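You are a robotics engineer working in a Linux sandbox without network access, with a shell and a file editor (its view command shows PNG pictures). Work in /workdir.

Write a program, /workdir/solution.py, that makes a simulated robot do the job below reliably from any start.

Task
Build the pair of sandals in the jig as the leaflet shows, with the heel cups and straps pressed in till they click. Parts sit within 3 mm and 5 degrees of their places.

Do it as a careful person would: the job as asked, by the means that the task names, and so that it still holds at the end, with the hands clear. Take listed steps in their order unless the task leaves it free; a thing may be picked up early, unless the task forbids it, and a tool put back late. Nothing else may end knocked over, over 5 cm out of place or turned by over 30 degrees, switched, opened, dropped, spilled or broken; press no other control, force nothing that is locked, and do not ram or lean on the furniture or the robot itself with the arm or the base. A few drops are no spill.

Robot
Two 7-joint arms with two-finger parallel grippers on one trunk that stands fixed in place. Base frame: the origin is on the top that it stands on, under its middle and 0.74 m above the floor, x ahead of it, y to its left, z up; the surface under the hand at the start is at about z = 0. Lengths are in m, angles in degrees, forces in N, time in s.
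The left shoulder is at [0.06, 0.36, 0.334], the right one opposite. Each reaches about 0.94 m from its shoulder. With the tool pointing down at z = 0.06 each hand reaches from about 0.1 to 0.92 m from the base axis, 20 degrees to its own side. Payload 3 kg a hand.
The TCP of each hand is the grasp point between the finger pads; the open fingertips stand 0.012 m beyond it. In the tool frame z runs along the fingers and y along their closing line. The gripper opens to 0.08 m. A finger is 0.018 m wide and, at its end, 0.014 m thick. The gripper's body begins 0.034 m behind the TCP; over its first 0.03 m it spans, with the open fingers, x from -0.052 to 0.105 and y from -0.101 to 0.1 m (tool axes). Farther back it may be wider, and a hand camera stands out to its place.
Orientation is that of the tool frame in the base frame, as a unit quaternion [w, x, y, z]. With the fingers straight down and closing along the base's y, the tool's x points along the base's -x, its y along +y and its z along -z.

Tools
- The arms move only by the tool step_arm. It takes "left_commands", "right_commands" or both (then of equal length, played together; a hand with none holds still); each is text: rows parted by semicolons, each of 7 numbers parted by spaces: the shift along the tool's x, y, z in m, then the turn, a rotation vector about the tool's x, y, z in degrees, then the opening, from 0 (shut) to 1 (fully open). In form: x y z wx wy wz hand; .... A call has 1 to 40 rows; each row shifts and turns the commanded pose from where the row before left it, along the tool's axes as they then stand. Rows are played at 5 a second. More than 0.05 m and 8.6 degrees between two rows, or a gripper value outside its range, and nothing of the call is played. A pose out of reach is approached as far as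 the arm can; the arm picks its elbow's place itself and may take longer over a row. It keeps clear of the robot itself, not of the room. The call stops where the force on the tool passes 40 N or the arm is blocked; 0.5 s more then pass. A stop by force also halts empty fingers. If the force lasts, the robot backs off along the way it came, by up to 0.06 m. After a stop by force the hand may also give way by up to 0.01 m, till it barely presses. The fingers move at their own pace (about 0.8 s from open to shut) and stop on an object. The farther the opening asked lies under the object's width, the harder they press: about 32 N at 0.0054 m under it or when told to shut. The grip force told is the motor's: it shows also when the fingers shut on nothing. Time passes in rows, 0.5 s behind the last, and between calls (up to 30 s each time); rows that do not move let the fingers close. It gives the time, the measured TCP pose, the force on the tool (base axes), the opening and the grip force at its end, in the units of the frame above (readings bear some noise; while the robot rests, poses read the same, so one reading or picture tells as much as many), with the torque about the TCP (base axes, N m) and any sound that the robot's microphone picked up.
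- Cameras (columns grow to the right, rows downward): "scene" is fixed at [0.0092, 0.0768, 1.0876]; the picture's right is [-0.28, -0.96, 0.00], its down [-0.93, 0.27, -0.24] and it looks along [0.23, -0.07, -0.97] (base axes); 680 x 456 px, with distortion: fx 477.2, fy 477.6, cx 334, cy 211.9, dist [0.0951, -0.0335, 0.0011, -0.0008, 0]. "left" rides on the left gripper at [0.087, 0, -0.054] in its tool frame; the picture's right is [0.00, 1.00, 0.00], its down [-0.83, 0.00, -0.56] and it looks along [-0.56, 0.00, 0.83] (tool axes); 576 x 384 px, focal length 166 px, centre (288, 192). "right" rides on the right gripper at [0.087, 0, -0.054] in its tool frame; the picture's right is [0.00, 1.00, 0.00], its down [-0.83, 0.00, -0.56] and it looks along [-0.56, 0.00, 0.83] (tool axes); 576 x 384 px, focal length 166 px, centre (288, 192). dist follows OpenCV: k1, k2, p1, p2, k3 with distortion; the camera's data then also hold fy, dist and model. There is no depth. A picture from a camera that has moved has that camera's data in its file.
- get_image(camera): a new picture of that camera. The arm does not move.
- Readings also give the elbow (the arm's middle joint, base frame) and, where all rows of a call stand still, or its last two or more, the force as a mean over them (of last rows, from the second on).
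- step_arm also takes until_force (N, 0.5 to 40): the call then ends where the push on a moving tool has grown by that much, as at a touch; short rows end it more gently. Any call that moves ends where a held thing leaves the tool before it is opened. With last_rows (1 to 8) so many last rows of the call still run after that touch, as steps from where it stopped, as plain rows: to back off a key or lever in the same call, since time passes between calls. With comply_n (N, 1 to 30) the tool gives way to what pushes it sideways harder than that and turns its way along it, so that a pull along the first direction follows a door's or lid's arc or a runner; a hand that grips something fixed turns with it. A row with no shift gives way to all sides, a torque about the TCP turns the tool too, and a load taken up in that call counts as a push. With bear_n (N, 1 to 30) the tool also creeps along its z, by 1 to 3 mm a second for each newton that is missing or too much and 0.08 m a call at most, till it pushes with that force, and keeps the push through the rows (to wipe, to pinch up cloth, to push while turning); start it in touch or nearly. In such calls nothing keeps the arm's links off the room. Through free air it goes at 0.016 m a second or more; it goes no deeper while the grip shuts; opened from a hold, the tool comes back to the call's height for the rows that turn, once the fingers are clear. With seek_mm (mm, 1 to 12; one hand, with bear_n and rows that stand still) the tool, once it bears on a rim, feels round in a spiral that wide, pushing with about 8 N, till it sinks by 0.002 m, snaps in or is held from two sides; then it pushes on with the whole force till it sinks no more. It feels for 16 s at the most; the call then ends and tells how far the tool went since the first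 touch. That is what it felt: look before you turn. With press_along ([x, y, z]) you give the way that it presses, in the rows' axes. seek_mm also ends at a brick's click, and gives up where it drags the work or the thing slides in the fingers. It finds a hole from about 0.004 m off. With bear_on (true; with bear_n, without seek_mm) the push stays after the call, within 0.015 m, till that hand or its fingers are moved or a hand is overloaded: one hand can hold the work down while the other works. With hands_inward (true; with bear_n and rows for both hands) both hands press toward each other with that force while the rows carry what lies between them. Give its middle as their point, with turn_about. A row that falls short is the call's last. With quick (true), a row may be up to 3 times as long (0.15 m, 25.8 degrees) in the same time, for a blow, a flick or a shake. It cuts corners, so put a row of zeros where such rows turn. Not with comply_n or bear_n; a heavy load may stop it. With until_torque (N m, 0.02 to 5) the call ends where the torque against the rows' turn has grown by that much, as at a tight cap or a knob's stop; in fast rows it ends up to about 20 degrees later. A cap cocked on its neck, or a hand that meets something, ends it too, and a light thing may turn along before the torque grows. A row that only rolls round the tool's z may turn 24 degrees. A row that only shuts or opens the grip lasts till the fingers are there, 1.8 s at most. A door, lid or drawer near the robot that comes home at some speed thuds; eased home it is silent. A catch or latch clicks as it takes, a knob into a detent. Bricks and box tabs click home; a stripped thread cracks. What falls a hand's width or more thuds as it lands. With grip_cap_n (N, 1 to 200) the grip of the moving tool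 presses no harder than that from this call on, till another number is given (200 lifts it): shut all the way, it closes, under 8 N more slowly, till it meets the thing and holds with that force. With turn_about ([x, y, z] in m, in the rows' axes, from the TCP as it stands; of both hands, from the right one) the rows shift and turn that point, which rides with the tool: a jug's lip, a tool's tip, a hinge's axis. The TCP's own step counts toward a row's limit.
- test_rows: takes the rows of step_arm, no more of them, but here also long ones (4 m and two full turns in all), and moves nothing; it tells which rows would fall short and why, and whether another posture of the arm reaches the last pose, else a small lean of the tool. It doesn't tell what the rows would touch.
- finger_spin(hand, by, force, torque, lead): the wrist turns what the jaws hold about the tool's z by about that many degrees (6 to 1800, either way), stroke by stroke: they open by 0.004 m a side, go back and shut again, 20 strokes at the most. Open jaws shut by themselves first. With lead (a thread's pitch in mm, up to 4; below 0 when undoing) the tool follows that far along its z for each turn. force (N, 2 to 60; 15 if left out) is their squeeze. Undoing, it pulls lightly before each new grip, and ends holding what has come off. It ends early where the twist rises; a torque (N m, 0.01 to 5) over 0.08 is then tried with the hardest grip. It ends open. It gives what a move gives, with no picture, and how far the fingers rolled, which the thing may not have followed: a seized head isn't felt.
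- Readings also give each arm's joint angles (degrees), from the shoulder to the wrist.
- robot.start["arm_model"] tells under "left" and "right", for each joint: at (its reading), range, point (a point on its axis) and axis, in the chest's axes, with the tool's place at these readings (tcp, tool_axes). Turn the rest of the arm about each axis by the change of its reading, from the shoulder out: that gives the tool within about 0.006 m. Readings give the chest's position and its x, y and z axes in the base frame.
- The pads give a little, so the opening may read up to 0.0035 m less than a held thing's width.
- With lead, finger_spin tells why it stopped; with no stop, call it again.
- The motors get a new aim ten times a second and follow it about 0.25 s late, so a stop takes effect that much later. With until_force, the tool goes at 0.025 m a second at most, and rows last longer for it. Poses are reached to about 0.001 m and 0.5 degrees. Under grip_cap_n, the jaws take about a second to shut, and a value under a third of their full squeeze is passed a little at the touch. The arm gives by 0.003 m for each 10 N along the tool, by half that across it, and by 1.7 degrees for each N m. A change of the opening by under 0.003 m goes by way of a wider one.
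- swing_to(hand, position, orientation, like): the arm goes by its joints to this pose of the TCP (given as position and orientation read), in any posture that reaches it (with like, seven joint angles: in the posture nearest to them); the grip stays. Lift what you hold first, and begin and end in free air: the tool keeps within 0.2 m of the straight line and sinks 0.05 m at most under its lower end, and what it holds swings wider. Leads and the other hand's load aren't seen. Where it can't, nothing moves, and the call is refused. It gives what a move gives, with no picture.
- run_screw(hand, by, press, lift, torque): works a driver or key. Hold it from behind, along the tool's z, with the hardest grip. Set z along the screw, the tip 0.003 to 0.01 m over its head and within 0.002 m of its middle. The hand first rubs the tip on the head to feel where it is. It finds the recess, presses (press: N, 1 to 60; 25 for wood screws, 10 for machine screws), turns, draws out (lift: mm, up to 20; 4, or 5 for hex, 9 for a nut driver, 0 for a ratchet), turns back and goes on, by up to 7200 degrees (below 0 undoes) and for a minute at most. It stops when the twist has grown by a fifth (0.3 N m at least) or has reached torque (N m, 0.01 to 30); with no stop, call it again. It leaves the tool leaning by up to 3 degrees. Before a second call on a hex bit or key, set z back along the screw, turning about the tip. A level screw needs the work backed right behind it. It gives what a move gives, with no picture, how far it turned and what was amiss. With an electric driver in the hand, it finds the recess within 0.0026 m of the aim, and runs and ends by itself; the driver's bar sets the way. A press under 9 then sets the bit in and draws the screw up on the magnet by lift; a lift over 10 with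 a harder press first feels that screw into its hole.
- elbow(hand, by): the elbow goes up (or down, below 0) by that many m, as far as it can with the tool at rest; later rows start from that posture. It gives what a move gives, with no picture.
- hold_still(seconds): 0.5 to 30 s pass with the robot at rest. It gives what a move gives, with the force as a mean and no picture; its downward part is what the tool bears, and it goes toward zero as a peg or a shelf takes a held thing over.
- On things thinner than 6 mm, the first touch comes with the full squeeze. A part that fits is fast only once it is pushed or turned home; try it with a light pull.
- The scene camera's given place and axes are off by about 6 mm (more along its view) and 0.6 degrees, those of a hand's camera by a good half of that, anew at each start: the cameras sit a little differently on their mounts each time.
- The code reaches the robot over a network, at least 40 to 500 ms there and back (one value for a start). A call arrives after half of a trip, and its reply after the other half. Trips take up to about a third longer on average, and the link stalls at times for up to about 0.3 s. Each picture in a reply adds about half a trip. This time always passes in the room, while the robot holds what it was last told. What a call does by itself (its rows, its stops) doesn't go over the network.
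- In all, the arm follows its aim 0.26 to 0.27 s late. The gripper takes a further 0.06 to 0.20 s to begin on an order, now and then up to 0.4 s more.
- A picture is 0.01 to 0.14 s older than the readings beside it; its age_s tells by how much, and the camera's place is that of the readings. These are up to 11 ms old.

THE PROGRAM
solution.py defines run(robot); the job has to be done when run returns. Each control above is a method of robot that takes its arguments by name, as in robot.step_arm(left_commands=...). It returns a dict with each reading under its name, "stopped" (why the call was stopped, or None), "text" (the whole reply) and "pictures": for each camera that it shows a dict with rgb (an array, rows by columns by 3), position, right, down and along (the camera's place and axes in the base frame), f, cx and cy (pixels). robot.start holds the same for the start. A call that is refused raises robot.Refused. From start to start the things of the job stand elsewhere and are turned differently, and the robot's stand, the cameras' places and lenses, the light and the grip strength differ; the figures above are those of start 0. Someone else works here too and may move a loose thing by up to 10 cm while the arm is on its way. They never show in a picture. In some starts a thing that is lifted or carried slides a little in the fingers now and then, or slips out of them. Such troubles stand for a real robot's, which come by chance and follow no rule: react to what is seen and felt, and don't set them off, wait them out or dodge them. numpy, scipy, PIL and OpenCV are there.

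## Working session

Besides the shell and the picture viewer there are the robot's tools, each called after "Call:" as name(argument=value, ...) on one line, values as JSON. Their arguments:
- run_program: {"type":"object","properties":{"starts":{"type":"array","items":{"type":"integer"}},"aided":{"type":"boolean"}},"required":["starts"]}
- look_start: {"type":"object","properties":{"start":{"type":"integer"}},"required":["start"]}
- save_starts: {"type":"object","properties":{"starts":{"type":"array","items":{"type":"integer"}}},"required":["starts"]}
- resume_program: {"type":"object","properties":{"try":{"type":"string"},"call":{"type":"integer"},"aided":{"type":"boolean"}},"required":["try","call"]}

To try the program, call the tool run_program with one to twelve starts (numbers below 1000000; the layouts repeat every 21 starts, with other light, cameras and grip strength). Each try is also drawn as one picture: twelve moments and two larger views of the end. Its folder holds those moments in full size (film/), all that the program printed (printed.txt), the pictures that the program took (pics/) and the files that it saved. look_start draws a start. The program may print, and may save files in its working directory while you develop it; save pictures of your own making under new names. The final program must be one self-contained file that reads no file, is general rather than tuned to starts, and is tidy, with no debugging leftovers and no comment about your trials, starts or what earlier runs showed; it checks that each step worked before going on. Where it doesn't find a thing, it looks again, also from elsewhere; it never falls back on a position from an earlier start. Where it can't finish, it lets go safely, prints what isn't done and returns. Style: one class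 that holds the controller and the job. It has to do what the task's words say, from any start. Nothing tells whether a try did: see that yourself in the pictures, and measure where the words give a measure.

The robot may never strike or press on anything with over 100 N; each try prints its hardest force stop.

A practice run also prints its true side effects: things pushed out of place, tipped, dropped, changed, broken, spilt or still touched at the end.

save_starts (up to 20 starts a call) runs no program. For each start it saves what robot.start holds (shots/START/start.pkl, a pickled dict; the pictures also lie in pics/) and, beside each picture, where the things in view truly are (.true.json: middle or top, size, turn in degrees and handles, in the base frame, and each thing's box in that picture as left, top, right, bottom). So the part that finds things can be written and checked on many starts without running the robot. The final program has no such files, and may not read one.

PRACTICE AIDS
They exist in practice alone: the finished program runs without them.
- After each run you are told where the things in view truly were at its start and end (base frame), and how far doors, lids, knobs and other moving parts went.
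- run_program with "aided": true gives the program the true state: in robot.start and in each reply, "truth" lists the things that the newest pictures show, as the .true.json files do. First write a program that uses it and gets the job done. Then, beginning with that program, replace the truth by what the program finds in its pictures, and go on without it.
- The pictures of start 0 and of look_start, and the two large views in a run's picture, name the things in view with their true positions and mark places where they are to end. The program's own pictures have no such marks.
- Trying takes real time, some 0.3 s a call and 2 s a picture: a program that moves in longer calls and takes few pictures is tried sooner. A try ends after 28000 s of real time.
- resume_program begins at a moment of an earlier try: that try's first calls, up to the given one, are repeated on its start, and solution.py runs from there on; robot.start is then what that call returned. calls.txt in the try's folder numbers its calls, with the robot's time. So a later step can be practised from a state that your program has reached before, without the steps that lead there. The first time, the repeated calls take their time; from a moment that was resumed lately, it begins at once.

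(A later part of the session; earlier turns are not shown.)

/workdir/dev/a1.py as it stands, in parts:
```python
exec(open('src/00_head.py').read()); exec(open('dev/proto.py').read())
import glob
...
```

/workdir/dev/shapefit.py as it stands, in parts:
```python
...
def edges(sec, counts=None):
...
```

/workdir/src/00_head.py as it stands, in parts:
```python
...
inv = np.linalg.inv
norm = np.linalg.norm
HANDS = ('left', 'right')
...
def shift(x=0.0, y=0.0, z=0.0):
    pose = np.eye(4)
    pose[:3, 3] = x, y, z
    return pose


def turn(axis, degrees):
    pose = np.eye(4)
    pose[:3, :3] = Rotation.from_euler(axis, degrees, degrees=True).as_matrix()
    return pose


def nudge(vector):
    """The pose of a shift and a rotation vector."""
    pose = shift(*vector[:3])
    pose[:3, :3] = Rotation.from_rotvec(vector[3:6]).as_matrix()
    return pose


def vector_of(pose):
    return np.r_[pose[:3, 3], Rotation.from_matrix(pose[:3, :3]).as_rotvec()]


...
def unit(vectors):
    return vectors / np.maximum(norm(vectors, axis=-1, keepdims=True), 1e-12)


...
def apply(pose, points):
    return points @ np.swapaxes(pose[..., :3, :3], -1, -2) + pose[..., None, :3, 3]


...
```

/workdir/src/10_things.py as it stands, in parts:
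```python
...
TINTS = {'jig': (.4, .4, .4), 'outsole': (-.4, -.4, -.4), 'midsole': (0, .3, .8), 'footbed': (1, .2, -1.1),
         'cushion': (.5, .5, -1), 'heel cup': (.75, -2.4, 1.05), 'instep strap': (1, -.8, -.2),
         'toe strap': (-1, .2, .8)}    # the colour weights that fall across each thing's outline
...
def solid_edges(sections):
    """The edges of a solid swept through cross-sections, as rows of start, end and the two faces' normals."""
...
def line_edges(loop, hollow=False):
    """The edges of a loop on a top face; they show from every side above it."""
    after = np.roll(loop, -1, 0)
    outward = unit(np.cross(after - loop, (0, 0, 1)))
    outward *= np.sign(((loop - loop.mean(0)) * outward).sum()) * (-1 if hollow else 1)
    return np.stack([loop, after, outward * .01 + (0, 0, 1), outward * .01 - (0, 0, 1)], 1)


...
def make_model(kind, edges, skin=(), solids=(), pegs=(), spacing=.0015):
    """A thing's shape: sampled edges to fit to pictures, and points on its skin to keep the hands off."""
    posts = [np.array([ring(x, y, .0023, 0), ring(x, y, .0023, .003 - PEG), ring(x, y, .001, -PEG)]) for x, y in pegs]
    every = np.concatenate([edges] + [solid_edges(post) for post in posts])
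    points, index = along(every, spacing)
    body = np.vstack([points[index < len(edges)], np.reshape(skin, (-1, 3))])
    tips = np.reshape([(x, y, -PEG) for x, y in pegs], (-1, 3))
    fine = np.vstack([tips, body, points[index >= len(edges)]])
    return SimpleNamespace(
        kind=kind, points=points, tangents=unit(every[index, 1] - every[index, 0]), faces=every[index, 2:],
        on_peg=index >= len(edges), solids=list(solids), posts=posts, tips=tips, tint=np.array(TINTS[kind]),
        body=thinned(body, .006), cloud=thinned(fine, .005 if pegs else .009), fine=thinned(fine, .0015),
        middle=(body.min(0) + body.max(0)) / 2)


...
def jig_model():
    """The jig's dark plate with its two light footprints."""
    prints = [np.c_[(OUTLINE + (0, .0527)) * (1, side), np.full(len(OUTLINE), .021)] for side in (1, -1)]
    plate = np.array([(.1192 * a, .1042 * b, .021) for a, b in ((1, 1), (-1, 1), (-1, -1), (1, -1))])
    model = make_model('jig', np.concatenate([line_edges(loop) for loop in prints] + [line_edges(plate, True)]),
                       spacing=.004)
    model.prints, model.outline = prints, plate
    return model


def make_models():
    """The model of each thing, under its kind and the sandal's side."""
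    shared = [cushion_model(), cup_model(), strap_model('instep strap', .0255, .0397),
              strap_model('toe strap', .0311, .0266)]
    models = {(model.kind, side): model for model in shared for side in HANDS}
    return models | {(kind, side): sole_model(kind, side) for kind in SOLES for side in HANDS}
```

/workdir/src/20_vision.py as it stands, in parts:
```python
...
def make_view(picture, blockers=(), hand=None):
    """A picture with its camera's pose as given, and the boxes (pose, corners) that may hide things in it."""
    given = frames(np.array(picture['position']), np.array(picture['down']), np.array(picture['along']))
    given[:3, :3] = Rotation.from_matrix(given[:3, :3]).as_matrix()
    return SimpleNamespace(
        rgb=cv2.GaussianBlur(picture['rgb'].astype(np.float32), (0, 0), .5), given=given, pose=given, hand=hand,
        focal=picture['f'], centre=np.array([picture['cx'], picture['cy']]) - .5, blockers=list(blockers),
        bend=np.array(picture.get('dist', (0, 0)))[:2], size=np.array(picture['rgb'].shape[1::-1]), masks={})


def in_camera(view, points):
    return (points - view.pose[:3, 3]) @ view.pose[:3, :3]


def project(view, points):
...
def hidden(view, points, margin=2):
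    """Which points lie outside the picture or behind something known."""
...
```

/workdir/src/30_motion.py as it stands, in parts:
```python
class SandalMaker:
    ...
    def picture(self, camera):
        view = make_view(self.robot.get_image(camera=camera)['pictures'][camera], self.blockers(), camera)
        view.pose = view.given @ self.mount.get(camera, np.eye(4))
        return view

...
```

```bash
cd /workdir; ls runs; ls runs/013*
```

```text
002_start1
003_start1
004_start1
005_start1
006_start1
007_start8
008_start8
009_start8
010_start8
011_start8
012_start8
013_start19
013_start6
013_start9
runs/013_start19:
cal_left0.pkl
cal_left1.pkl
cal_left2.pkl
cal_left3.pkl
cal_left4.pkl
cal_right0.pkl
cal_right1.pkl
cal_right2.pkl
cal_right3.pkl
cal_right4.pkl
calls.txt
far_left0.pkl
far_left1.pkl
far_left2.pkl
far_right0.pkl
far_right1.pkl
far_right2.pkl
film
film.png
near0_0.pkl
near0_1.pkl
near1_0.pkl
near1_1.pkl
near2_0.pkl
near2_1.pkl
near3_0.pkl
near3_1.pkl
near4_0.pkl
near4_1.pkl
near5_0.pkl
near5_1.pkl
pics
printed.txt
solution.py

runs/013_start6:
cal_left0.pkl
cal_left1.pkl
cal_left2.pkl
cal_left3.pkl
cal_left4.pkl
cal_right0.pkl
cal_right1.pkl
cal_right2.pkl
cal_right3.pkl
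cal_right4.pkl
calls.txt
far_left0.pkl
far_left1.pkl
far_left2.pkl
far_right0.pkl
far_right1.pkl
far_right2.pkl
film
film.png
near0_0.pkl
near0_1.pkl
near1_0.pkl
near1_1.pkl
near2_0.pkl
near2_1.pkl
near3_0.pkl
near3_1.pkl
near4_0.pkl
near4_1.pkl
pics
printed.txt
solution.py

runs/013_start9:
cal_left0.pkl
cal_left1.pkl
cal_left2.pkl
cal_left3.pkl
cal_left4.pkl
cal_right0.pkl
cal_right1.pkl
cal_right2.pkl
cal_right3.pkl
cal_right4.pkl
calls.txt
far_left0.pkl
far_left1.pkl
far_left2.pkl
far_right0.pkl
far_right1.pkl
far_right2.pkl
film
film.png
near0_0.pkl
near0_1.pkl
near1_0.pkl
near1_1.pkl
near2_0.pkl
near2_1.pkl
near3_0.pkl
near3_1.pkl
near4_0.pkl
near4_1.pkl
near5_0.pkl
near5_1.pkl
pics
printed.txt
solution.py
```

View /workdir/runs/013_start9/film.png

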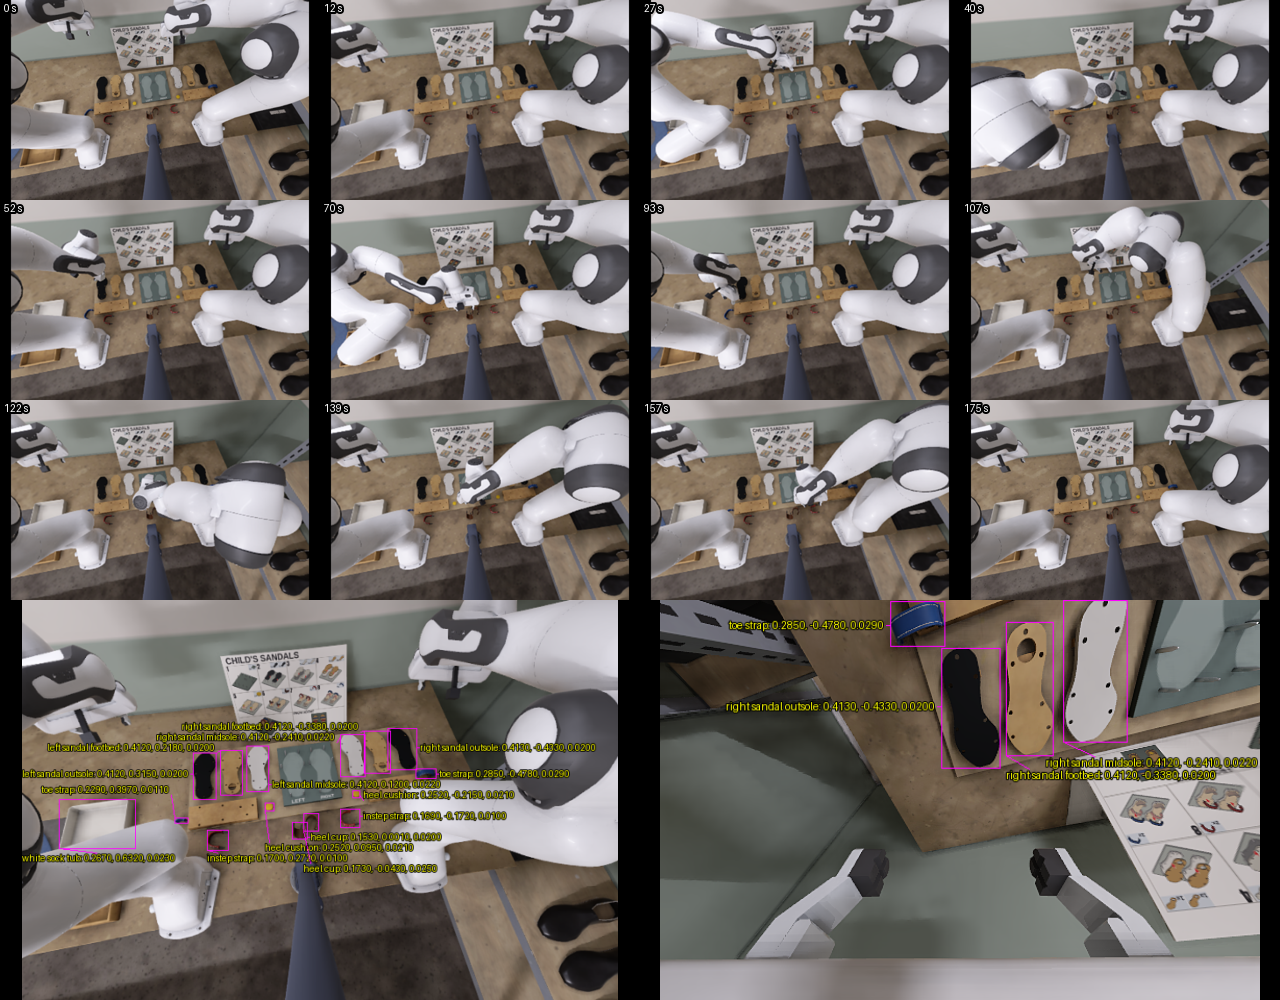

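```bash
cd /workdir; cat runs/013_start9/printed.txt; cut -c1-260 runs/013_start9/calls.txt | tail -50; cat dev/mont.py
```

```text
real 132 s, cpu 36 s
37 81.3 s swing_to
38 81.6 s get_image
39 85.8 s swing_to
40 86.1 s get_image
41 88.0 s swing_to
42 90.3 s swing_to
43 90.6 s get_image
44 92.8 s swing_to
45 96.4 s swing_to
46 96.7 s get_image
47 99.7 s swing_to
48 103.4 s swing_to
49 103.6 s get_image
50 106.9 s swing_to
51 107.2 s get_image
52 111.1 s swing_to
53 114.7 s swing_to
54 115.0 s get_image
55 118.6 s swing_to
56 118.9 s get_image
57 122.1 s swing_to
58 122.4 s get_image
59 125.5 s swing_to
60 125.8 s get_image
61 128.9 s swing_to
62 129.2 s get_image
63 131.9 s swing_to
64 134.1 s swing_to
65 135.4 s swing_to
66 135.7 s get_image
67 139.3 s swing_to
68 140.7 s swing_to
69 141.0 s get_image
70 144.5 s swing_to
71 144.8 s get_image
72 148.1 s swing_to
73 149.4 s swing_to
74 149.8 s get_image
75 151.8 s swing_to
76 154.5 s swing_to
77 157.1 s swing_to
78 157.4 s get_image
79 160.6 s swing_to
80 160.8 s get_image
81 164.9 s swing_to
82 167.0 s swing_to
83 167.3 s get_image
84 170.0 s swing_to
85 171.7 s swing_to
86 174.4 s swing_to
import sys,pickle,cv2,numpy as np
def load(f):
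    if f.endswith('.pkl'): return pickle.load(open(f,'rb'))['pic']['rgb'][...,::-1].copy()
    return cv2.imread(f)
def mont(fs,out,cols=2,scale=1.0,crop=None):
    ims=[]
    for f in fs:
        im=load(f)
        if crop: im=im[crop[1]:crop[3],crop[0]:crop[2]]
        im=cv2.resize(im,None,fx=scale,fy=scale,interpolation=cv2.INTER_CUBIC)
        cv2.putText(im,f.split('/')[-1][:-4],(4,16),0,0.55,(0,255,255),1)
        ims.append(im)
    H=max(i.shape[0] for i in ims);W=max(i.shape[1] for i in ims)
    ims=[cv2.copyMakeBorder(i,0,H-i.shape[0],0,W-i.shape[1],cv2.BORDER_CONSTANT) for i in ims]
    while len(ims)%cols: ims.append(np.zeros_like(ims[0]))
    cv2.imwrite(out,np.vstack([np.hstack(ims[i:i+cols]) for i in range(0,len(ims),cols)]))
if __name__=='__main__':
    a=sys.argv
    crop=None
    if a[4].startswith('c='): crop=[int(v) for v in a.pop(4)[2:].split(',')]
    mont(a[4:],a[1],int(a[2]),float(a[3]),crop)
```

```bash
cd /workdir; cat > dev/mont.py <<'E'
import sys,pickle,cv2,numpy as np
def load(f):
    if f.endswith('.pkl'):
        d=pickle.load(open(f,'rb')); return (d['pic'] if 'pic' in d else d['view'])['rgb'][...,::-1].copy()
    return cv2.imread(f)
def grid(ims,out,cols=2):
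    H=max(i.shape[0] for i in ims);W=max(i.shape[1] for i in ims)
    ims=[cv2.copyMakeBorder(i,0,H-i.shape[0],0,W-i.shape[1],cv2.BORDER_CONSTANT) for i in ims]
    while len(ims)%cols: ims.append(np.zeros_like(ims[0]))
    cv2.imwrite(out,np.vstack([np.hstack(ims[i:i+cols]) for i in range(0,len(ims),cols)]))
def mont(fs,out,cols=2,scale=1.0,crop=None):
    ims=[]
    for f in fs:
        im=load(f)
        if crop: im=im[crop[1]:crop[3],crop[0]:crop[2]]
        im=cv2.resize(im,None,fx=scale,fy=scale,interpolation=cv2.INTER_CUBIC)
        cv2.putText(im,f.split('/')[-1][:-4],(4,16),0,0.55,(0,255,255),1)
        ims.append(im)
    grid(ims,out,cols)
if __name__=='__main__':
    a=sys.argv
    crop=None
    if a[4].startswith('c='): crop=[int(v) for v in a.pop(4)[2:].split(',')]
    mont(a[4:],a[1],int(a[2]),float(a[3]),crop)
E
python3 dev/mont.py v/a.png 3 1 runs/013_start9/cal_left[0-4].pkl runs/013_start9/far_*.pkl runs/013_start9/cal_right0.pkl
```

```text
(no output)
```

View /workdir/v/a.png

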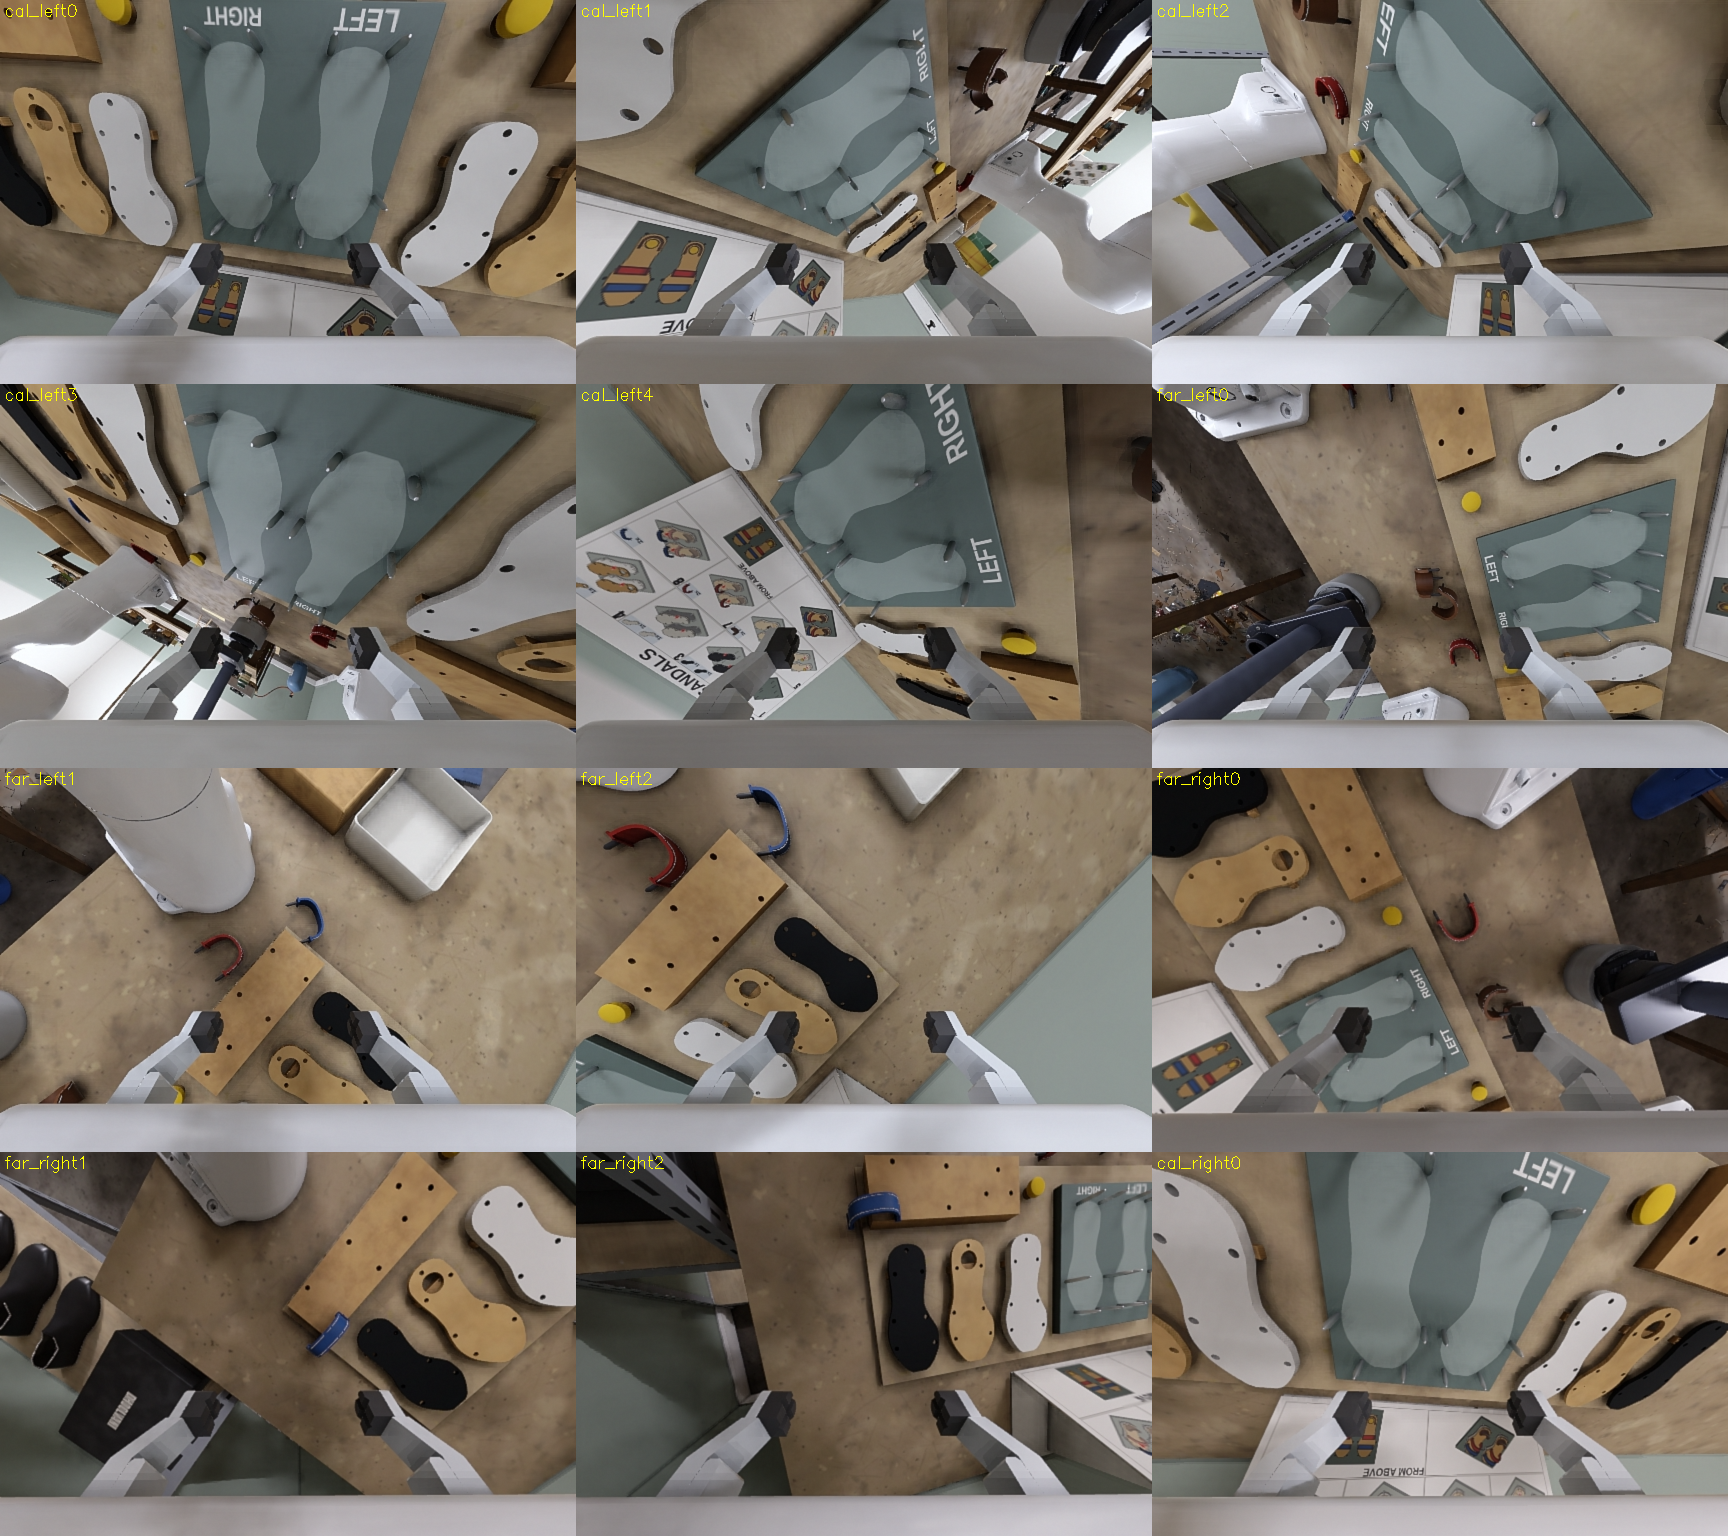

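Call:
run_program(starts=[13,17,0,4], aided=true)

```text
start 13: the program ran to its end; ended at 130 s after 76 calls; force stops 0; side effects: none; picture: runs/014_start13/film.png
truly, at the start (base frame, m): left sandal outsole middle [0.412, 0.465, 0.02], turned 0.0 degrees; left sandal midsole middle [0.412, 0.27, 0.022], turned 0.0 degrees; left sandal footbed middle [0.412, 0.368, 0.02], turned 0.0 degrees; heel cushion middle [0.252, 0.245, 0.021], turned -90.0 degrees; right sandal outsole middle [0.412, -0.285, 0.02], turned 0.0 degrees; right sandal midsole middle [0.412, -0.09, 0.022], turned 0.0 degrees; right sandal footbed middle [0.412, -0.188, 0.02], turned 0.0 degrees; heel cushion middle [0.252, -0.065, 0.021], turned -90.0 degrees; heel cup middle [0.251, 0.32, 0.036], turned 0.0 degrees; instep strap middle [0.195, 0.134, 0.015], turned 0.0 degrees; toe strap middle [0.189, 0.299, 0.023], turned 28.0 degrees; heel cup middle [0.233, -0.367, 0.025], turned -129.0 degrees; instep strap middle [0.157, -0.112, 0.01], turned 124.0 degrees; toe strap middle [0.191, -0.005, 0.023], turned 30.0 degrees; sandal leaflet middle [0.639, 0.101, 0.133], turned -91.0 degrees; sandal jig middle [0.367, 0.09, 0.03], turned -90.0 degrees
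truly, at the end (base frame, m): left sandal outsole middle [0.412, 0.465, 0.02], turned 0.0 degrees; left sandal midsole middle [0.412, 0.27, 0.022], turned 0.0 degrees; left sandal footbed middle [0.412, 0.368, 0.02], turned 0.0 degrees; heel cushion middle [0.252, 0.245, 0.021], turned -90.0 degrees; right sandal outsole middle [0.412, -0.285, 0.02], turned 0.0 degrees; right sandal midsole middle [0.412, -0.09, 0.022], turned 0.0 degrees; right sandal footbed middle [0.412, -0.188, 0.02], turned 0.0 degrees; heel cushion middle [0.252, -0.065, 0.021], turned -90.0 degrees; heel cup middle [0.251, 0.32, 0.036], turned 0.0 degrees; instep strap middle [0.195, 0.134, 0.015], turned 0.0 degrees; toe strap middle [0.189, 0.299, 0.023], turned 28.0 degrees; heel cup middle [0.233, -0.367, 0.025], turned -129.0 degrees; instep strap middle [0.157, -0.112, 0.01], turned 124.0 degrees; toe strap middle [0.191, -0.005, 0.023], turned 30.0 degrees
real 124 s, cpu 31 s

start 17: the program ran to its end; ended at 183 s after 90 calls; force stops 0; side effects: none; picture: runs/014_start17/film.png
truly, at the start (base frame, m): left sandal outsole middle [0.412, 0.265, 0.02], turned 0.0 degrees; left sandal midsole middle [0.412, 0.07, 0.022], turned 0.0 degrees; left sandal footbed middle [0.412, 0.168, 0.02], turned 0.0 degrees; heel cushion middle [0.252, 0.045, 0.021], turned -90.0 degrees; right sandal outsole middle [0.412, -0.486, 0.02], turned 0.0 degrees; right sandal midsole middle [0.412, -0.291, 0.022], turned 0.0 degrees; right sandal footbed middle [0.412, -0.388, 0.02], turned 0.0 degrees; heel cushion middle [0.252, -0.265, 0.021], turned -90.0 degrees; heel cup middle [0.205, -0.167, 0.028], turned -178.0 degrees; instep strap middle [0.14, 0.024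, 0.01], turned -41.0 degrees; toe strap middle [0.155, 0.187, 0.023], turned 124.0 degrees; heel cup middle [0.414, -0.581, 0.025], turned 161.0 degrees; instep strap middle [0.276, -0.589, 0.01], turned 114.0 degrees; toe strap middle [0.169, -0.466, 0.01], turned 72.0 degrees; sandal leaflet middle [0.643, -0.097, 0.133], turned -89.0 degrees; sandal jig middle [0.367, -0.11, 0.03], turned -90.0 degrees
truly, at the end (base frame, m): left sandal outsole middle [0.412, 0.265, 0.02], turned 0.0 degrees; left sandal midsole middle [0.412, 0.07, 0.022], turned 0.0 degrees; left sandal footbed middle [0.412, 0.168, 0.02], turned 0.0 degrees; heel cushion middle [0.252, 0.045, 0.021], turned -90.0 degrees; right sandal outsole middle [0.412, -0.486, 0.02], turned 0.0 degrees; right sandal midsole middle [0.412, -0.291, 0.022], turned 0.0 degrees; right sandal footbed middle [0.412, -0.388, 0.02], turned 0.0 degrees; heel cushion middle [0.252, -0.265, 0.021], turned -90.0 degrees; heel cup middle [0.205, -0.167, 0.028], turned -178.0 degrees; instep strap middle [0.123, 0.121, 0.01], turned -27.0 degrees; toe strap middle [0.155, 0.187, 0.023], turned 124.0 degrees; heel cup middle [0.414, -0.581, 0.025], turned 161.0 degrees; instep strap middle [0.276, -0.589, 0.01], turned 114.0 degrees; toe strap middle [0.169, -0.466, 0.01], turned 72.0 degrees; white sock tub middle [0.267, 0.582, 0.023], turned -90.0 degrees
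real 165 s, cpu 49 s

start 0: the program ran to its end; ended at 147 s after 77 calls; force stops 0; side effects: none; picture: runs/014_start0/film.png
truly, at the start (base frame, m): left sandal outsole middle [0.412, 0.265, 0.02], turned 0.0 degrees; left sandal midsole middle [0.412, 0.07, 0.022], turned 0.0 degrees; left sandal footbed middle [0.412, 0.168, 0.02], turned 0.0 degrees; heel cushion middle [0.252, 0.045, 0.021], turned -90.0 degrees; right sandal outsole middle [0.412, -0.486, 0.02], turned 0.0 degrees; right sandal midsole middle [0.412, -0.291, 0.022], turned 0.0 degrees; right sandal footbed middle [0.412, -0.388, 0.02], turned 0.0 degrees; heel cushion middle [0.252, -0.265, 0.021], turned -90.0 degrees; heel cup middle [0.185, 0.177, 0.025], turned -174.0 degrees; instep strap middle [0.166, 0.259, 0.01], turned -131.0 degrees; toe strap middle [0.436, 0.333, 0.023], turned 83.0 degrees; heel cup middle [0.193, -0.343, 0.027], turned 108.0 degrees; instep strap middle [0.193, -0.195, 0.015], turned 0.0 degrees; toe strap middle [0.383, -0.574, 0.023], turned 6.0 degrees; sandal leaflet middle [0.642, -0.105, 0.133], turned -91.0 degrees; sandal jig middle [0.367, -0.11, 0.03], turned -90.0 degrees
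truly, at the end (base frame, m): left sandal outsole middle [0.412, 0.265, 0.02], turned 0.0 degrees; left sandal midsole middle [0.412, 0.07, 0.022], turned 0.0 degrees; left sandal footbed middle [0.412, 0.168, 0.02], turned 0.0 degrees; heel cushion middle [0.252, 0.045, 0.021], turned -90.0 degrees; right sandal outsole middle [0.412, -0.486, 0.02], turned 0.0 degrees; right sandal midsole middle [0.412, -0.291, 0.022], turned 0.0 degrees; right sandal footbed middle [0.412, -0.388, 0.02], turned 0.0 degrees; heel cushion middle [0.252, -0.265, 0.021], turned -90.0 degrees; heel cup middle [0.185, 0.177, 0.025], turned -174.0 degrees; instep strap middle [0.166, 0.259, 0.01], turned -131.0 degrees; toe strap middle [0.436, 0.333, 0.023], turned 83.0 degrees; heel cup middle [0.193, -0.343, 0.027], turned 108.0 degrees; instep strap middle [0.193, -0.195, 0.015], turned 0.0 degrees; toe strap middle [0.383, -0.574, 0.023], turned 6.0 degrees; white sock tub middle [0.267, 0.582, 0.023], turned -90.0 degrees
real 129 s, cpu 30 s

start 4: the program ran to its end; ended at 142 s after 74 calls; force stops 0; side effects: none; picture: runs/014_start4/film.png
truly, at the start (base frame, m): left sandal outsole middle [0.412, 0.465, 0.02], turned 0.0 degrees; left sandal midsole middle [0.412, 0.27, 0.022], turned 0.0 degrees; left sandal footbed middle [0.412, 0.368, 0.02], turned 0.0 degrees; heel cushion middle [0.252, 0.245, 0.021], turned -90.0 degrees; right sandal outsole middle [0.412, -0.285, 0.02], turned 0.0 degrees; right sandal midsole middle [0.412, -0.09, 0.022], turned 0.0 degrees; right sandal footbed middle [0.412, -0.188, 0.02], turned 0.0 degrees; heel cushion middle [0.252, -0.065, 0.021], turned -90.0 degrees; heel cup middle [0.157, 0.452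, 0.025], turned 48.0 degrees; instep strap middle [0.389, 0.545, 0.03], turned -133.0 degrees; toe strap middle [0.185, 0.204, 0.015], turned -11.0 degrees; heel cup middle [0.377, -0.368, 0.025], turned -151.0 degrees; instep strap middle [0.183, -0.209, 0.03], turned 83.0 degrees; toe strap middle [0.172, -0.286, 0.023], turned -32.0 degrees
truly, at the end (base frame, m): left sandal outsole middle [0.412, 0.465, 0.02], turned 0.0 degrees; left sandal midsole middle [0.412, 0.27, 0.022], turned 0.0 degrees; left sandal footbed middle [0.412, 0.368, 0.02], turned 0.0 degrees; heel cushion middle [0.252, 0.245, 0.021], turned -90.0 degrees; right sandal outsole middle [0.412, -0.285, 0.02], turned 0.0 degrees; right sandal midsole middle [0.412, -0.09, 0.022], turned 0.0 degrees; right sandal footbed middle [0.412, -0.188, 0.02], turned 0.0 degrees; heel cushion middle [0.252, -0.065, 0.021], turned -90.0 degrees; heel cup middle [0.157, 0.452, 0.025], turned 48.0 degrees; instep strap middle [0.389, 0.545, 0.03], turned -133.0 degrees; toe strap middle [0.185, 0.204, 0.015], turned -11.0 degrees; heel cup middle [0.377, -0.368, 0.025], turned -151.0 degrees; instep strap middle [0.183, -0.209, 0.03], turned 83.0 degrees; toe strap middle [0.172, -0.286, 0.023], turned -32.0 degrees; sandal leaflet middle [0.64, 0.121, 0.133], turned -89.0 degrees
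real 123 s, cpu 29 s
```

```bash
cd /workdir; cat >> src/20_vision.py <<'E'


def sample(image, pixels, smooth=cv2.INTER_LINEAR):
    if not pixels.size:
        return np.zeros(pixels.shape[:-1] + image.shape[2:], np.float32)
    flat = np.float32(pixels.reshape(-1, pixels.shape[-2], 2))
    values = cv2.remap(image, flat, None, smooth, borderMode=cv2.BORDER_REPLICATE)
    return values.reshape(pixels.shape[:-1] + image.shape[2:])


def silhouette(view, pose, solids, scale=1):
    """The pixels that swept solids cover."""
    mask = np.zeros(view.size[::-1] * scale, np.uint8)
    for solid in solids:
        points = apply(pose, solid)
        if in_camera(view, points)[..., 2].min() > .01:
            corners = np.round(((project(view, points) + .5) * scale - .5) * 8).astype(np.int32)
            for pair in np.concatenate([corners[:-1], corners[1:]], 1):
                cv2.fillConvexPoly(mask, cv2.convexHull(pair), 1, shift=3)
    return mask


def covers(view, parts):
    """For each pixel, the distance beyond which these parts hide what lies there."""
    depth = np.full(view.size[::-1], np.inf, np.float32)
    for part in parts:
        mask = cv2.dilate(silhouette(view, part.pose, part.model.solids + part.model.posts), np.ones((3, 3))) > 0
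        depth[mask] = np.minimum(depth[mask], in_camera(view, apply(part.pose, part.model.middle[None]))[0, 2])
    return depth


def unseen(view, points):
    return hidden(view, points) | (in_camera(view, points)[..., 2]
                                   > sample(view.covers, project(view, points), cv2.INTER_NEAREST))


# ---------------------------------------------------------------- fitting outlines

def outline(view, model, pose):
    """The model's points that show on its outline: their indices, places, pixels and outward normals."""
    facing = (model.faces * (apply(inv(pose), view.pose[None, :3, 3]) - model.points)[:, None]).sum(-1)
    index = np.flatnonzero(facing[:, 0] * facing[:, 1] < 0)
    points = apply(pose, model.points[index])
    pixels = project(view, points)
    way, outward = (project(view, points + 1e-4 * step @ pose[:3, :3].T) - pixels
                    for step in (model.tangents[index], model.faces[index].sum(1)))
    normals = unit(way)[:, ::-1] * (1, -1)
    normals *= np.sign((normals * outward).sum(1, keepdims=True))
    shown = ~unseen(view, points)
    if model.solids:
        beside = pixels[:, None] + normals[:, None] * np.array([[.6], [1.5], [2.5]])
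        mask = silhouette(view, pose, model.solids + model.posts, 3)
        shown &= ~sample(mask, beside * 3 + 1, cv2.INTER_NEAREST).any(1)
    lengths = np.minimum(norm(way, axis=1) * model.spacing / 1e-4, 2)
    return index[shown], points[shown], pixels[shown], normals[shown], lengths[shown]


def edge_terms(view, model, pose, reach):
    """How far (pixels) the picture's edges lie from a model's outline, looking so many metres to each side."""
    index, points, pixels, normals, lengths = outline(view, model, pose)
    local = in_camera(view, points)
    reaches = np.clip(reach * view.focal / local[:, 2], 1.5, 14)
    offsets = np.linspace(-1, 1, 29) * reaches[:, None]
    inner, outer = (sample(view.rgb, pixels[:, None] + (offsets + side)[..., None] * normals[:, None], cv2.INTER_CUBIC)
                    for side in (-.6, .6))
    fall = inner - outer
    tinted = np.maximum((fall * model.tints[index, None]).sum(-1), 0)
    strength = tinted if reach > .002 else np.sqrt(np.minimum(tinted * 4, norm(fall, axis=-1)) * norm(fall, axis=-1))
    rows = np.arange(len(index))
    peak = np.clip((strength * np.exp(-.5 * (offsets / reaches[:, None]) ** 2)).argmax(1), 1, 27)
    for _ in range(3):
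        peak = np.clip(peak + np.argmax([strength[rows, peak + i] for i in (-1, 0, 1)], 0) - 1, 1, 27)
    before, best, after = (strength[rows, peak + i] for i in (-1, 0, 1))
    between = np.clip(.5 * (before - after) / np.minimum(before - 2 * best + after, -1e-6), -1, 1)
    clarity = np.clip(best / (2 + .03 * inner[rows, peak].mean(1)) - .5, 0, 1) * (best >= np.maximum(before, after))
    slopes = np.c_[normals, -(normals * local[:, :2]).sum(1) / local[:, 2]] * view.focal / local[:, 2:]
    turned = slopes @ view.pose[:3, :3].T
    return SimpleNamespace(
        offsets=offsets[rows, peak] + between * reaches / 14, weights=clarity * lengths, lengths=lengths,
        scales=reaches / 4, on_peg=model.on_peg[index], by_camera=-np.c_[slopes, np.cross(local, slopes)],
        by_pose=np.c_[turned, np.cross(points - pose[:3, 3], turned)])


def gathered(terms):
    return SimpleNamespace(**{name: np.concatenate([vars(term)[name] for term in terms]) for name in vars(terms[0])})


def robust_step(slopes, terms, spread, strayed):
    """The step that best explains the offsets, and its covariance; the unknowns are expected within a spread."""
    step, prior = np.zeros(len(spread)), np.diag(1 / np.square(spread))
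    for loosened in (2, 1.4, 1, 1):
        weights = terms.weights / (1 + ((terms.offsets - slopes @ step) / terms.scales / loosened) ** 2) ** 2
        weighted = slopes.T * weights / terms.scales ** 2 / 8
        covariance = inv(weighted @ slopes + prior)
        step = covariance @ (weighted @ terms.offsets - prior @ strayed)
    return step, covariance


def moved(poses, steps):
    """Poses shifted, and turned about their own origins, in the room's axes."""
    poses = poses.copy()
    poses[..., :3, :3] = Rotation.from_rotvec(steps[..., 3:6]).as_matrix() @ poses[..., :3, :3]
    poses[..., :3, 3] += steps[..., :3]
    return poses


def agreement(terms):
    """The share of an outline that lies on clear edges."""
    return (terms.weights * np.exp(-(terms.offsets / terms.scales / 2.2) ** 2)).sum() / (terms.lengths.sum() + 5)


def refine(views, model, pose, reach, spread=(.01, .01, .01, .3, .3, .3)):
    """Fits a thing's outline to the edges in some views, from coarse to fine."""
    strayed = np.zeros(6)
    for near in np.repeat(np.geomspace(reach, .001, 2 + int(reach / .002)), 2):
        terms = gathered([edge_terms(view, model, pose, near) for view in views])
        step, covariance = robust_step(terms.by_pose, terms, spread, strayed)
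        pose, strayed = moved(pose, step), strayed + step
    levers = apply(pose, model.cloud) - pose[:3, 3]
    carry = np.concatenate([np.broadcast_to(np.eye(3), (len(levers), 3, 3)), np.cross(levers[:, None], np.eye(3))], 2)
    doubt = math.sqrt(np.einsum('nij,jk,nik->n', carry, covariance, carry).max())
    return SimpleNamespace(pose=pose, score=agreement(terms), doubt=doubt, terms=terms)


def calibrate(views, model, jig, mounts):
    """Fits the jig's pose and the way the cameras sit on the hands to views of the jig."""
    spread = np.r_[.02, .02, .003, .003, .003, .1, np.tile([.004] * 3 + [.008] * 3, 2)]
    strayed = np.r_[0, 0, vector_of(jig)[2:5], 0, np.concatenate([vector_of(mounts[hand]) for hand in HANDS])]
    for reach in np.repeat(np.geomspace(.007, .001, 5), 2):
        terms = [edge_terms(view, model, jig, reach) for view in views]
        slopes = np.vstack([np.hstack([term.by_pose] + [term.by_camera * (view.hand == hand) for hand in HANDS])
                            for view, term in zip(views, terms)])
        step, _ = robust_step(slopes, gathered(terms), spread, strayed)
        jig, strayed = moved(jig, step), strayed + step
        mounts = {hand: mounts[hand] @ nudge(part) for hand, part in zip(HANDS, step[6:].reshape(2, 6))}
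        for view in views:
            view.pose = view.given @ mounts[view.hand]
    return jig, mounts, [agreement(term) for term in terms]
E
python3 - <<'E'
import re
p='src/20_vision.py'; s=open(p).read()
s=s.replace("""    given[:3, :3] = Rotation.from_matrix(given[:3, :3]).as_matrix()
    return SimpleNamespace(""","""    given[:3, :3] = Rotation.from_matrix(given[:3, :3]).as_matrix()
    return SimpleNamespace(
        covers=np.full(picture['rgb'].shape[:2], np.inf, np.float32),""")
open(p,'w').write(s)
p='src/10_things.py'; s=open(p).read()
s=s.replace("""on_peg=index >= len(edges), solids=list(solids), posts=posts, tips=tips, tint=np.array(TINTS[kind]),""","""on_peg=index >= len(edges), solids=list(solids), posts=posts, tips=tips, spacing=spacing,
        tints=np.where(index[:, None] < len(edges), TINTS[kind], TINTS['outsole']),""")
s=s.replace("""    model = make_model('jig', np.concatenate([line_edges(loop) for loop in prints] + [line_edges(plate, True)]),
                       spacing=.004)
""","""    rim = solid_edges(np.array([plate * (1, 1, 0), plate]))[8:]
    model = make_model('jig', np.concatenate([line_edges(loop) for loop in prints] + [rim]), spacing=.003)
    model.tints[(np.abs(model.points[:, :2]) > plate[0, :2] - .001).any(1)] = -1, 0, .3
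""")
open(p,'w').write(s)
E
cat > dev/off.py <<'E'
# offline harness
import sys,glob,pickle,time,os
sys.path.insert(0,'dev')
exec(''.join(open(f).read() for f in sorted(glob.glob('src/*.py'))))
from mont import grid
np.set_printoptions(precision=2,suppress=True,linewidth=170)
def get_models():
    st=max(os.path.getmtime('src/10_things.py'),os.path.getmtime('src/00_head.py'))
    if os.path.exists('/tmp/models.pkl') and os.path.getmtime('/tmp/models.pkl')>st: return pickle.load(open('/tmp/models.pkl','rb'))
    m=make_models(); pickle.dump(m,open('/tmp/models.pkl','wb')); return m
def loadv(f):
    d=pickle.load(open(f,'rb')); v=SimpleNamespace(**d['view']); v.rgb=v.rgb.astype(np.float32); v.masks={}
    if 'covers' not in vars(v): v.covers=np.full(v.rgb.shape[:2],np.inf,np.float32)
    v.d=d; v.name=f.split('/')[-1][:-4]; return v
def loadall(run,pat): return [loadv(f) for f in sorted(glob.glob('%s/%s.pkl'%(run,pat)))]
RUNS=sorted(glob.glob('runs/01[34]_*'))
def draw(v,items,S=3,half=60,centre=None,gamma=.7,text=''):
    if centre is None: centre=apply(items[0][1],items[0][0].middle[None])[0]
    if half: 
        u0=np.clip(np.round(project(v,np.array(centre))).astype(int)-half,0,v.size-2*half); im=v.rgb[u0[1]:u0[1]+2*half,u0[0]:u0[0]+2*half,::-1]
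    else: u0=np.zeros(2); im=v.rgb[...,::-1]
    im=cv2.resize((255*(np.clip(im,0,255)/255.)**gamma).astype(np.uint8),None,fx=S,fy=S,interpolation=cv2.INTER_CUBIC)
    for model,pose in items:
        for q in (outline(v,model,pose)[2]-u0+.5)*S-.5: cv2.circle(im,tuple(np.round(q*16).astype(int)),9,(0,255,0),-1,cv2.LINE_AA,4)
    cv2.putText(im,text,(3,14),0,.45,(0,255,255),1)
    return im
E
cat > /tmp/t1.py <<'E'
exec(open('dev/off.py').read())
jm=jig_model(); out={}
for run in RUNS:
    vs=loadall(run,'cal_*'); J=vs[0].d['jig']
    t=time.time()
    jig,mo,sc=calibrate(vs,jm,shift(.004,-.003,0)@J@turn('z',.5),{h:np.eye(4) for h in HANDS})
    print(run,'%.1fs'%(time.time()-t),'jig',(vector_of(inv(J)@jig)*[1e3,1e3,1e3,57.3,57.3,57.3]),np.array(sc))
    for h in HANDS:
        sub=[v for v in vs if v.hand==h]
        j2,m2,s2=calibrate(sub,jm,jig,mo)
        tt=gathered([edge_terms(v,jm,j2,.001) for v in sub])
        print('   ',h,vector_of(mo[h])*[1e3,1e3,1e3,57.3,57.3,57.3],'alone',vector_of(inv(jig)@j2)*[1e3,1e3,1e3,57.3,57.3,57.3],vector_of(inv(mo[h])@m2[h])*[1e3,1e3,1e3,57.3,57.3,57.3],'res %.2f'%np.median(np.abs(tt.offsets[tt.weights>.5])))
    out[run]=jig,mo
pickle.dump(out,open('/tmp/cal.pkl','wb'))
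E
python3 /tmp/t1.py
```

```text
runs/013_start19 2.0s jig [-0.24  0.96 -0.92  0.12  0.08  0.1 ] [0.92 0.79 0.89 0.84 0.9  0.9  0.87 0.9  0.95 0.79]
    left [-3.   -1.24  5.62 -0.1   0.09 -0.04] alone [-0.3   0.08  0.08 -0.03 -0.02  0.06] [ 0.11 -0.14 -0.21 -0.01  0.   -0.05] res 0.16
    right [-2.62  3.02 -5.62 -0.2  -0.08 -0.06] alone [-0.08 -0.84 -1.25 -0.14 -0.01 -0.21] [ 0.57 -1.13  0.99  0.03 -0.21  0.2 ] res 0.13
runs/013_start6 1.9s jig [ 0.4  -0.01 -0.8   0.01 -0.03 -0.02] [0.92 0.73 0.94 0.83 0.91 0.92 0.85 0.9  0.94 0.83]
    left [ 4.68 -1.19  6.77 -0.08 -0.    0.05] alone [ 0.6  -0.45  0.93 -0.05  0.06  0.09] [-0.7   1.08 -0.39  0.06  0.05 -0.08] res 0.14
    right [ 1.61 -0.09 -4.73 -0.32 -0.02 -0.07] alone [-0.19  0.14 -0.04  0.04  0.01  0.04] [-0.04 -0.    0.05 -0.02  0.06 -0.03] res 0.16
runs/013_start9 1.8s jig [-0.09 -0.18 -1.   -0.07  0.02 -0.08] [0.91 0.91 0.89 0.87 0.93 0.92 0.88 0.82 0.89 0.92]
    left [ 2.67 -1.89 -0.99  0.04 -0.32  0.17] alone [ 0.02 -0.16  0.45  0.05 -0.02  0.1 ] [-0.4   0.21 -0.32 -0.02  0.08 -0.06] res 0.14
    right [ 0.14  3.31  7.27 -0.    0.08  0.2 ] alone [ 0.01  0.31 -0.13  0.02 -0.02  0.08] [ 0.19  0.18  0.24  0.01  0.02 -0.07] res 0.15
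runs/014_start0 1.9s jig [ 0.1  -0.36 -1.   -0.1  -0.01 -0.12] [0.9  0.92 0.87 0.8  0.86 0.83 0.8  0.91 0.76 0.83]
    left [ 1.73  2.61  2.91 -0.67  0.09 -0.  ] alone [ 0.09 -0.17  0.26  0.1   0.01  0.24] [-0.58  0.36 -0.14  0.07  0.18 -0.12] res 0.16
    right [-1.03 -3.21  2.63 -0.34  0.14  0.5 ] alone [-0.16  0.18 -0.24  0.01 -0.01 -0.21] [ 0.65 -0.02  0.16  0.01 -0.18  0.12] res 0.21
runs/014_start13 1.9s jig [-0.03  0.1  -1.21  0.07  0.01  0.08] [0.87 0.89 0.88 0.87 0.65 0.9  0.71 0.87 0.77 0.85]
    left [ 2.37 -1.95  2.74 -0.37 -0.04  0.13] alone [ 0.04 -0.25  0.66 -0.01 -0.03 -0.02] [-0.83  0.63 -0.33  0.03  0.16  0.08] res 0.16
    right [ 1.64  1.79  4.55  0.01 -0.25 -0.08] alone [ 0.13  0.08 -0.99  0.07  0.04 -0.02] [ 0.1   0.16  1.26  0.12 -0.03  0.08] res 0.17
runs/014_start17 2.1s jig [ 0.36 -0.04 -0.54  0.02  0.12  0.39] [0.93 0.89 0.92 0.83 0.82 0.85 0.87 0.81 0.87 0.93]
    left [-1.06 -3.91  1.32 -0.08  0.22 -0.21] alone [ 0.22  0.2   0.31 -0.04 -0.06 -0.16] [ 0.33  0.18 -0.35 -0.03 -0.09  0.12] res 0.14
    right [-1.2  -2.17 -0.89 -0.07 -0.01 -0.69] alone [-0.22 -0.21 -0.3  -0.04 -0.01  0.01] [ 0.18 -0.12  0.26  0.03 -0.05 -0.01] res 0.16
runs/014_start4 1.9s jig [ 0.   -0.11 -1.2   0.04  0.01  0.01] [0.92 0.93 0.88 0.86 0.85 0.93 0.88 0.92 0.95 0.88]
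    left [ 1.23 -3.51  4.48 -0.2   0.23  0.1 ] alone [ 0.63  0.08  0.45 -0.    0.01  0.04] [ 0.12  0.42 -0.31 -0.04 -0.03 -0.06] res 0.14
    right [ 4.32 -0.24 -0.49 -0.57 -0.13 -0.16] alone [-0.17  0.04  0.36  0.    0.03  0.01] [ 0.04  0.31 -0.17  0.02  0.01 -0.02] res 0.15
```

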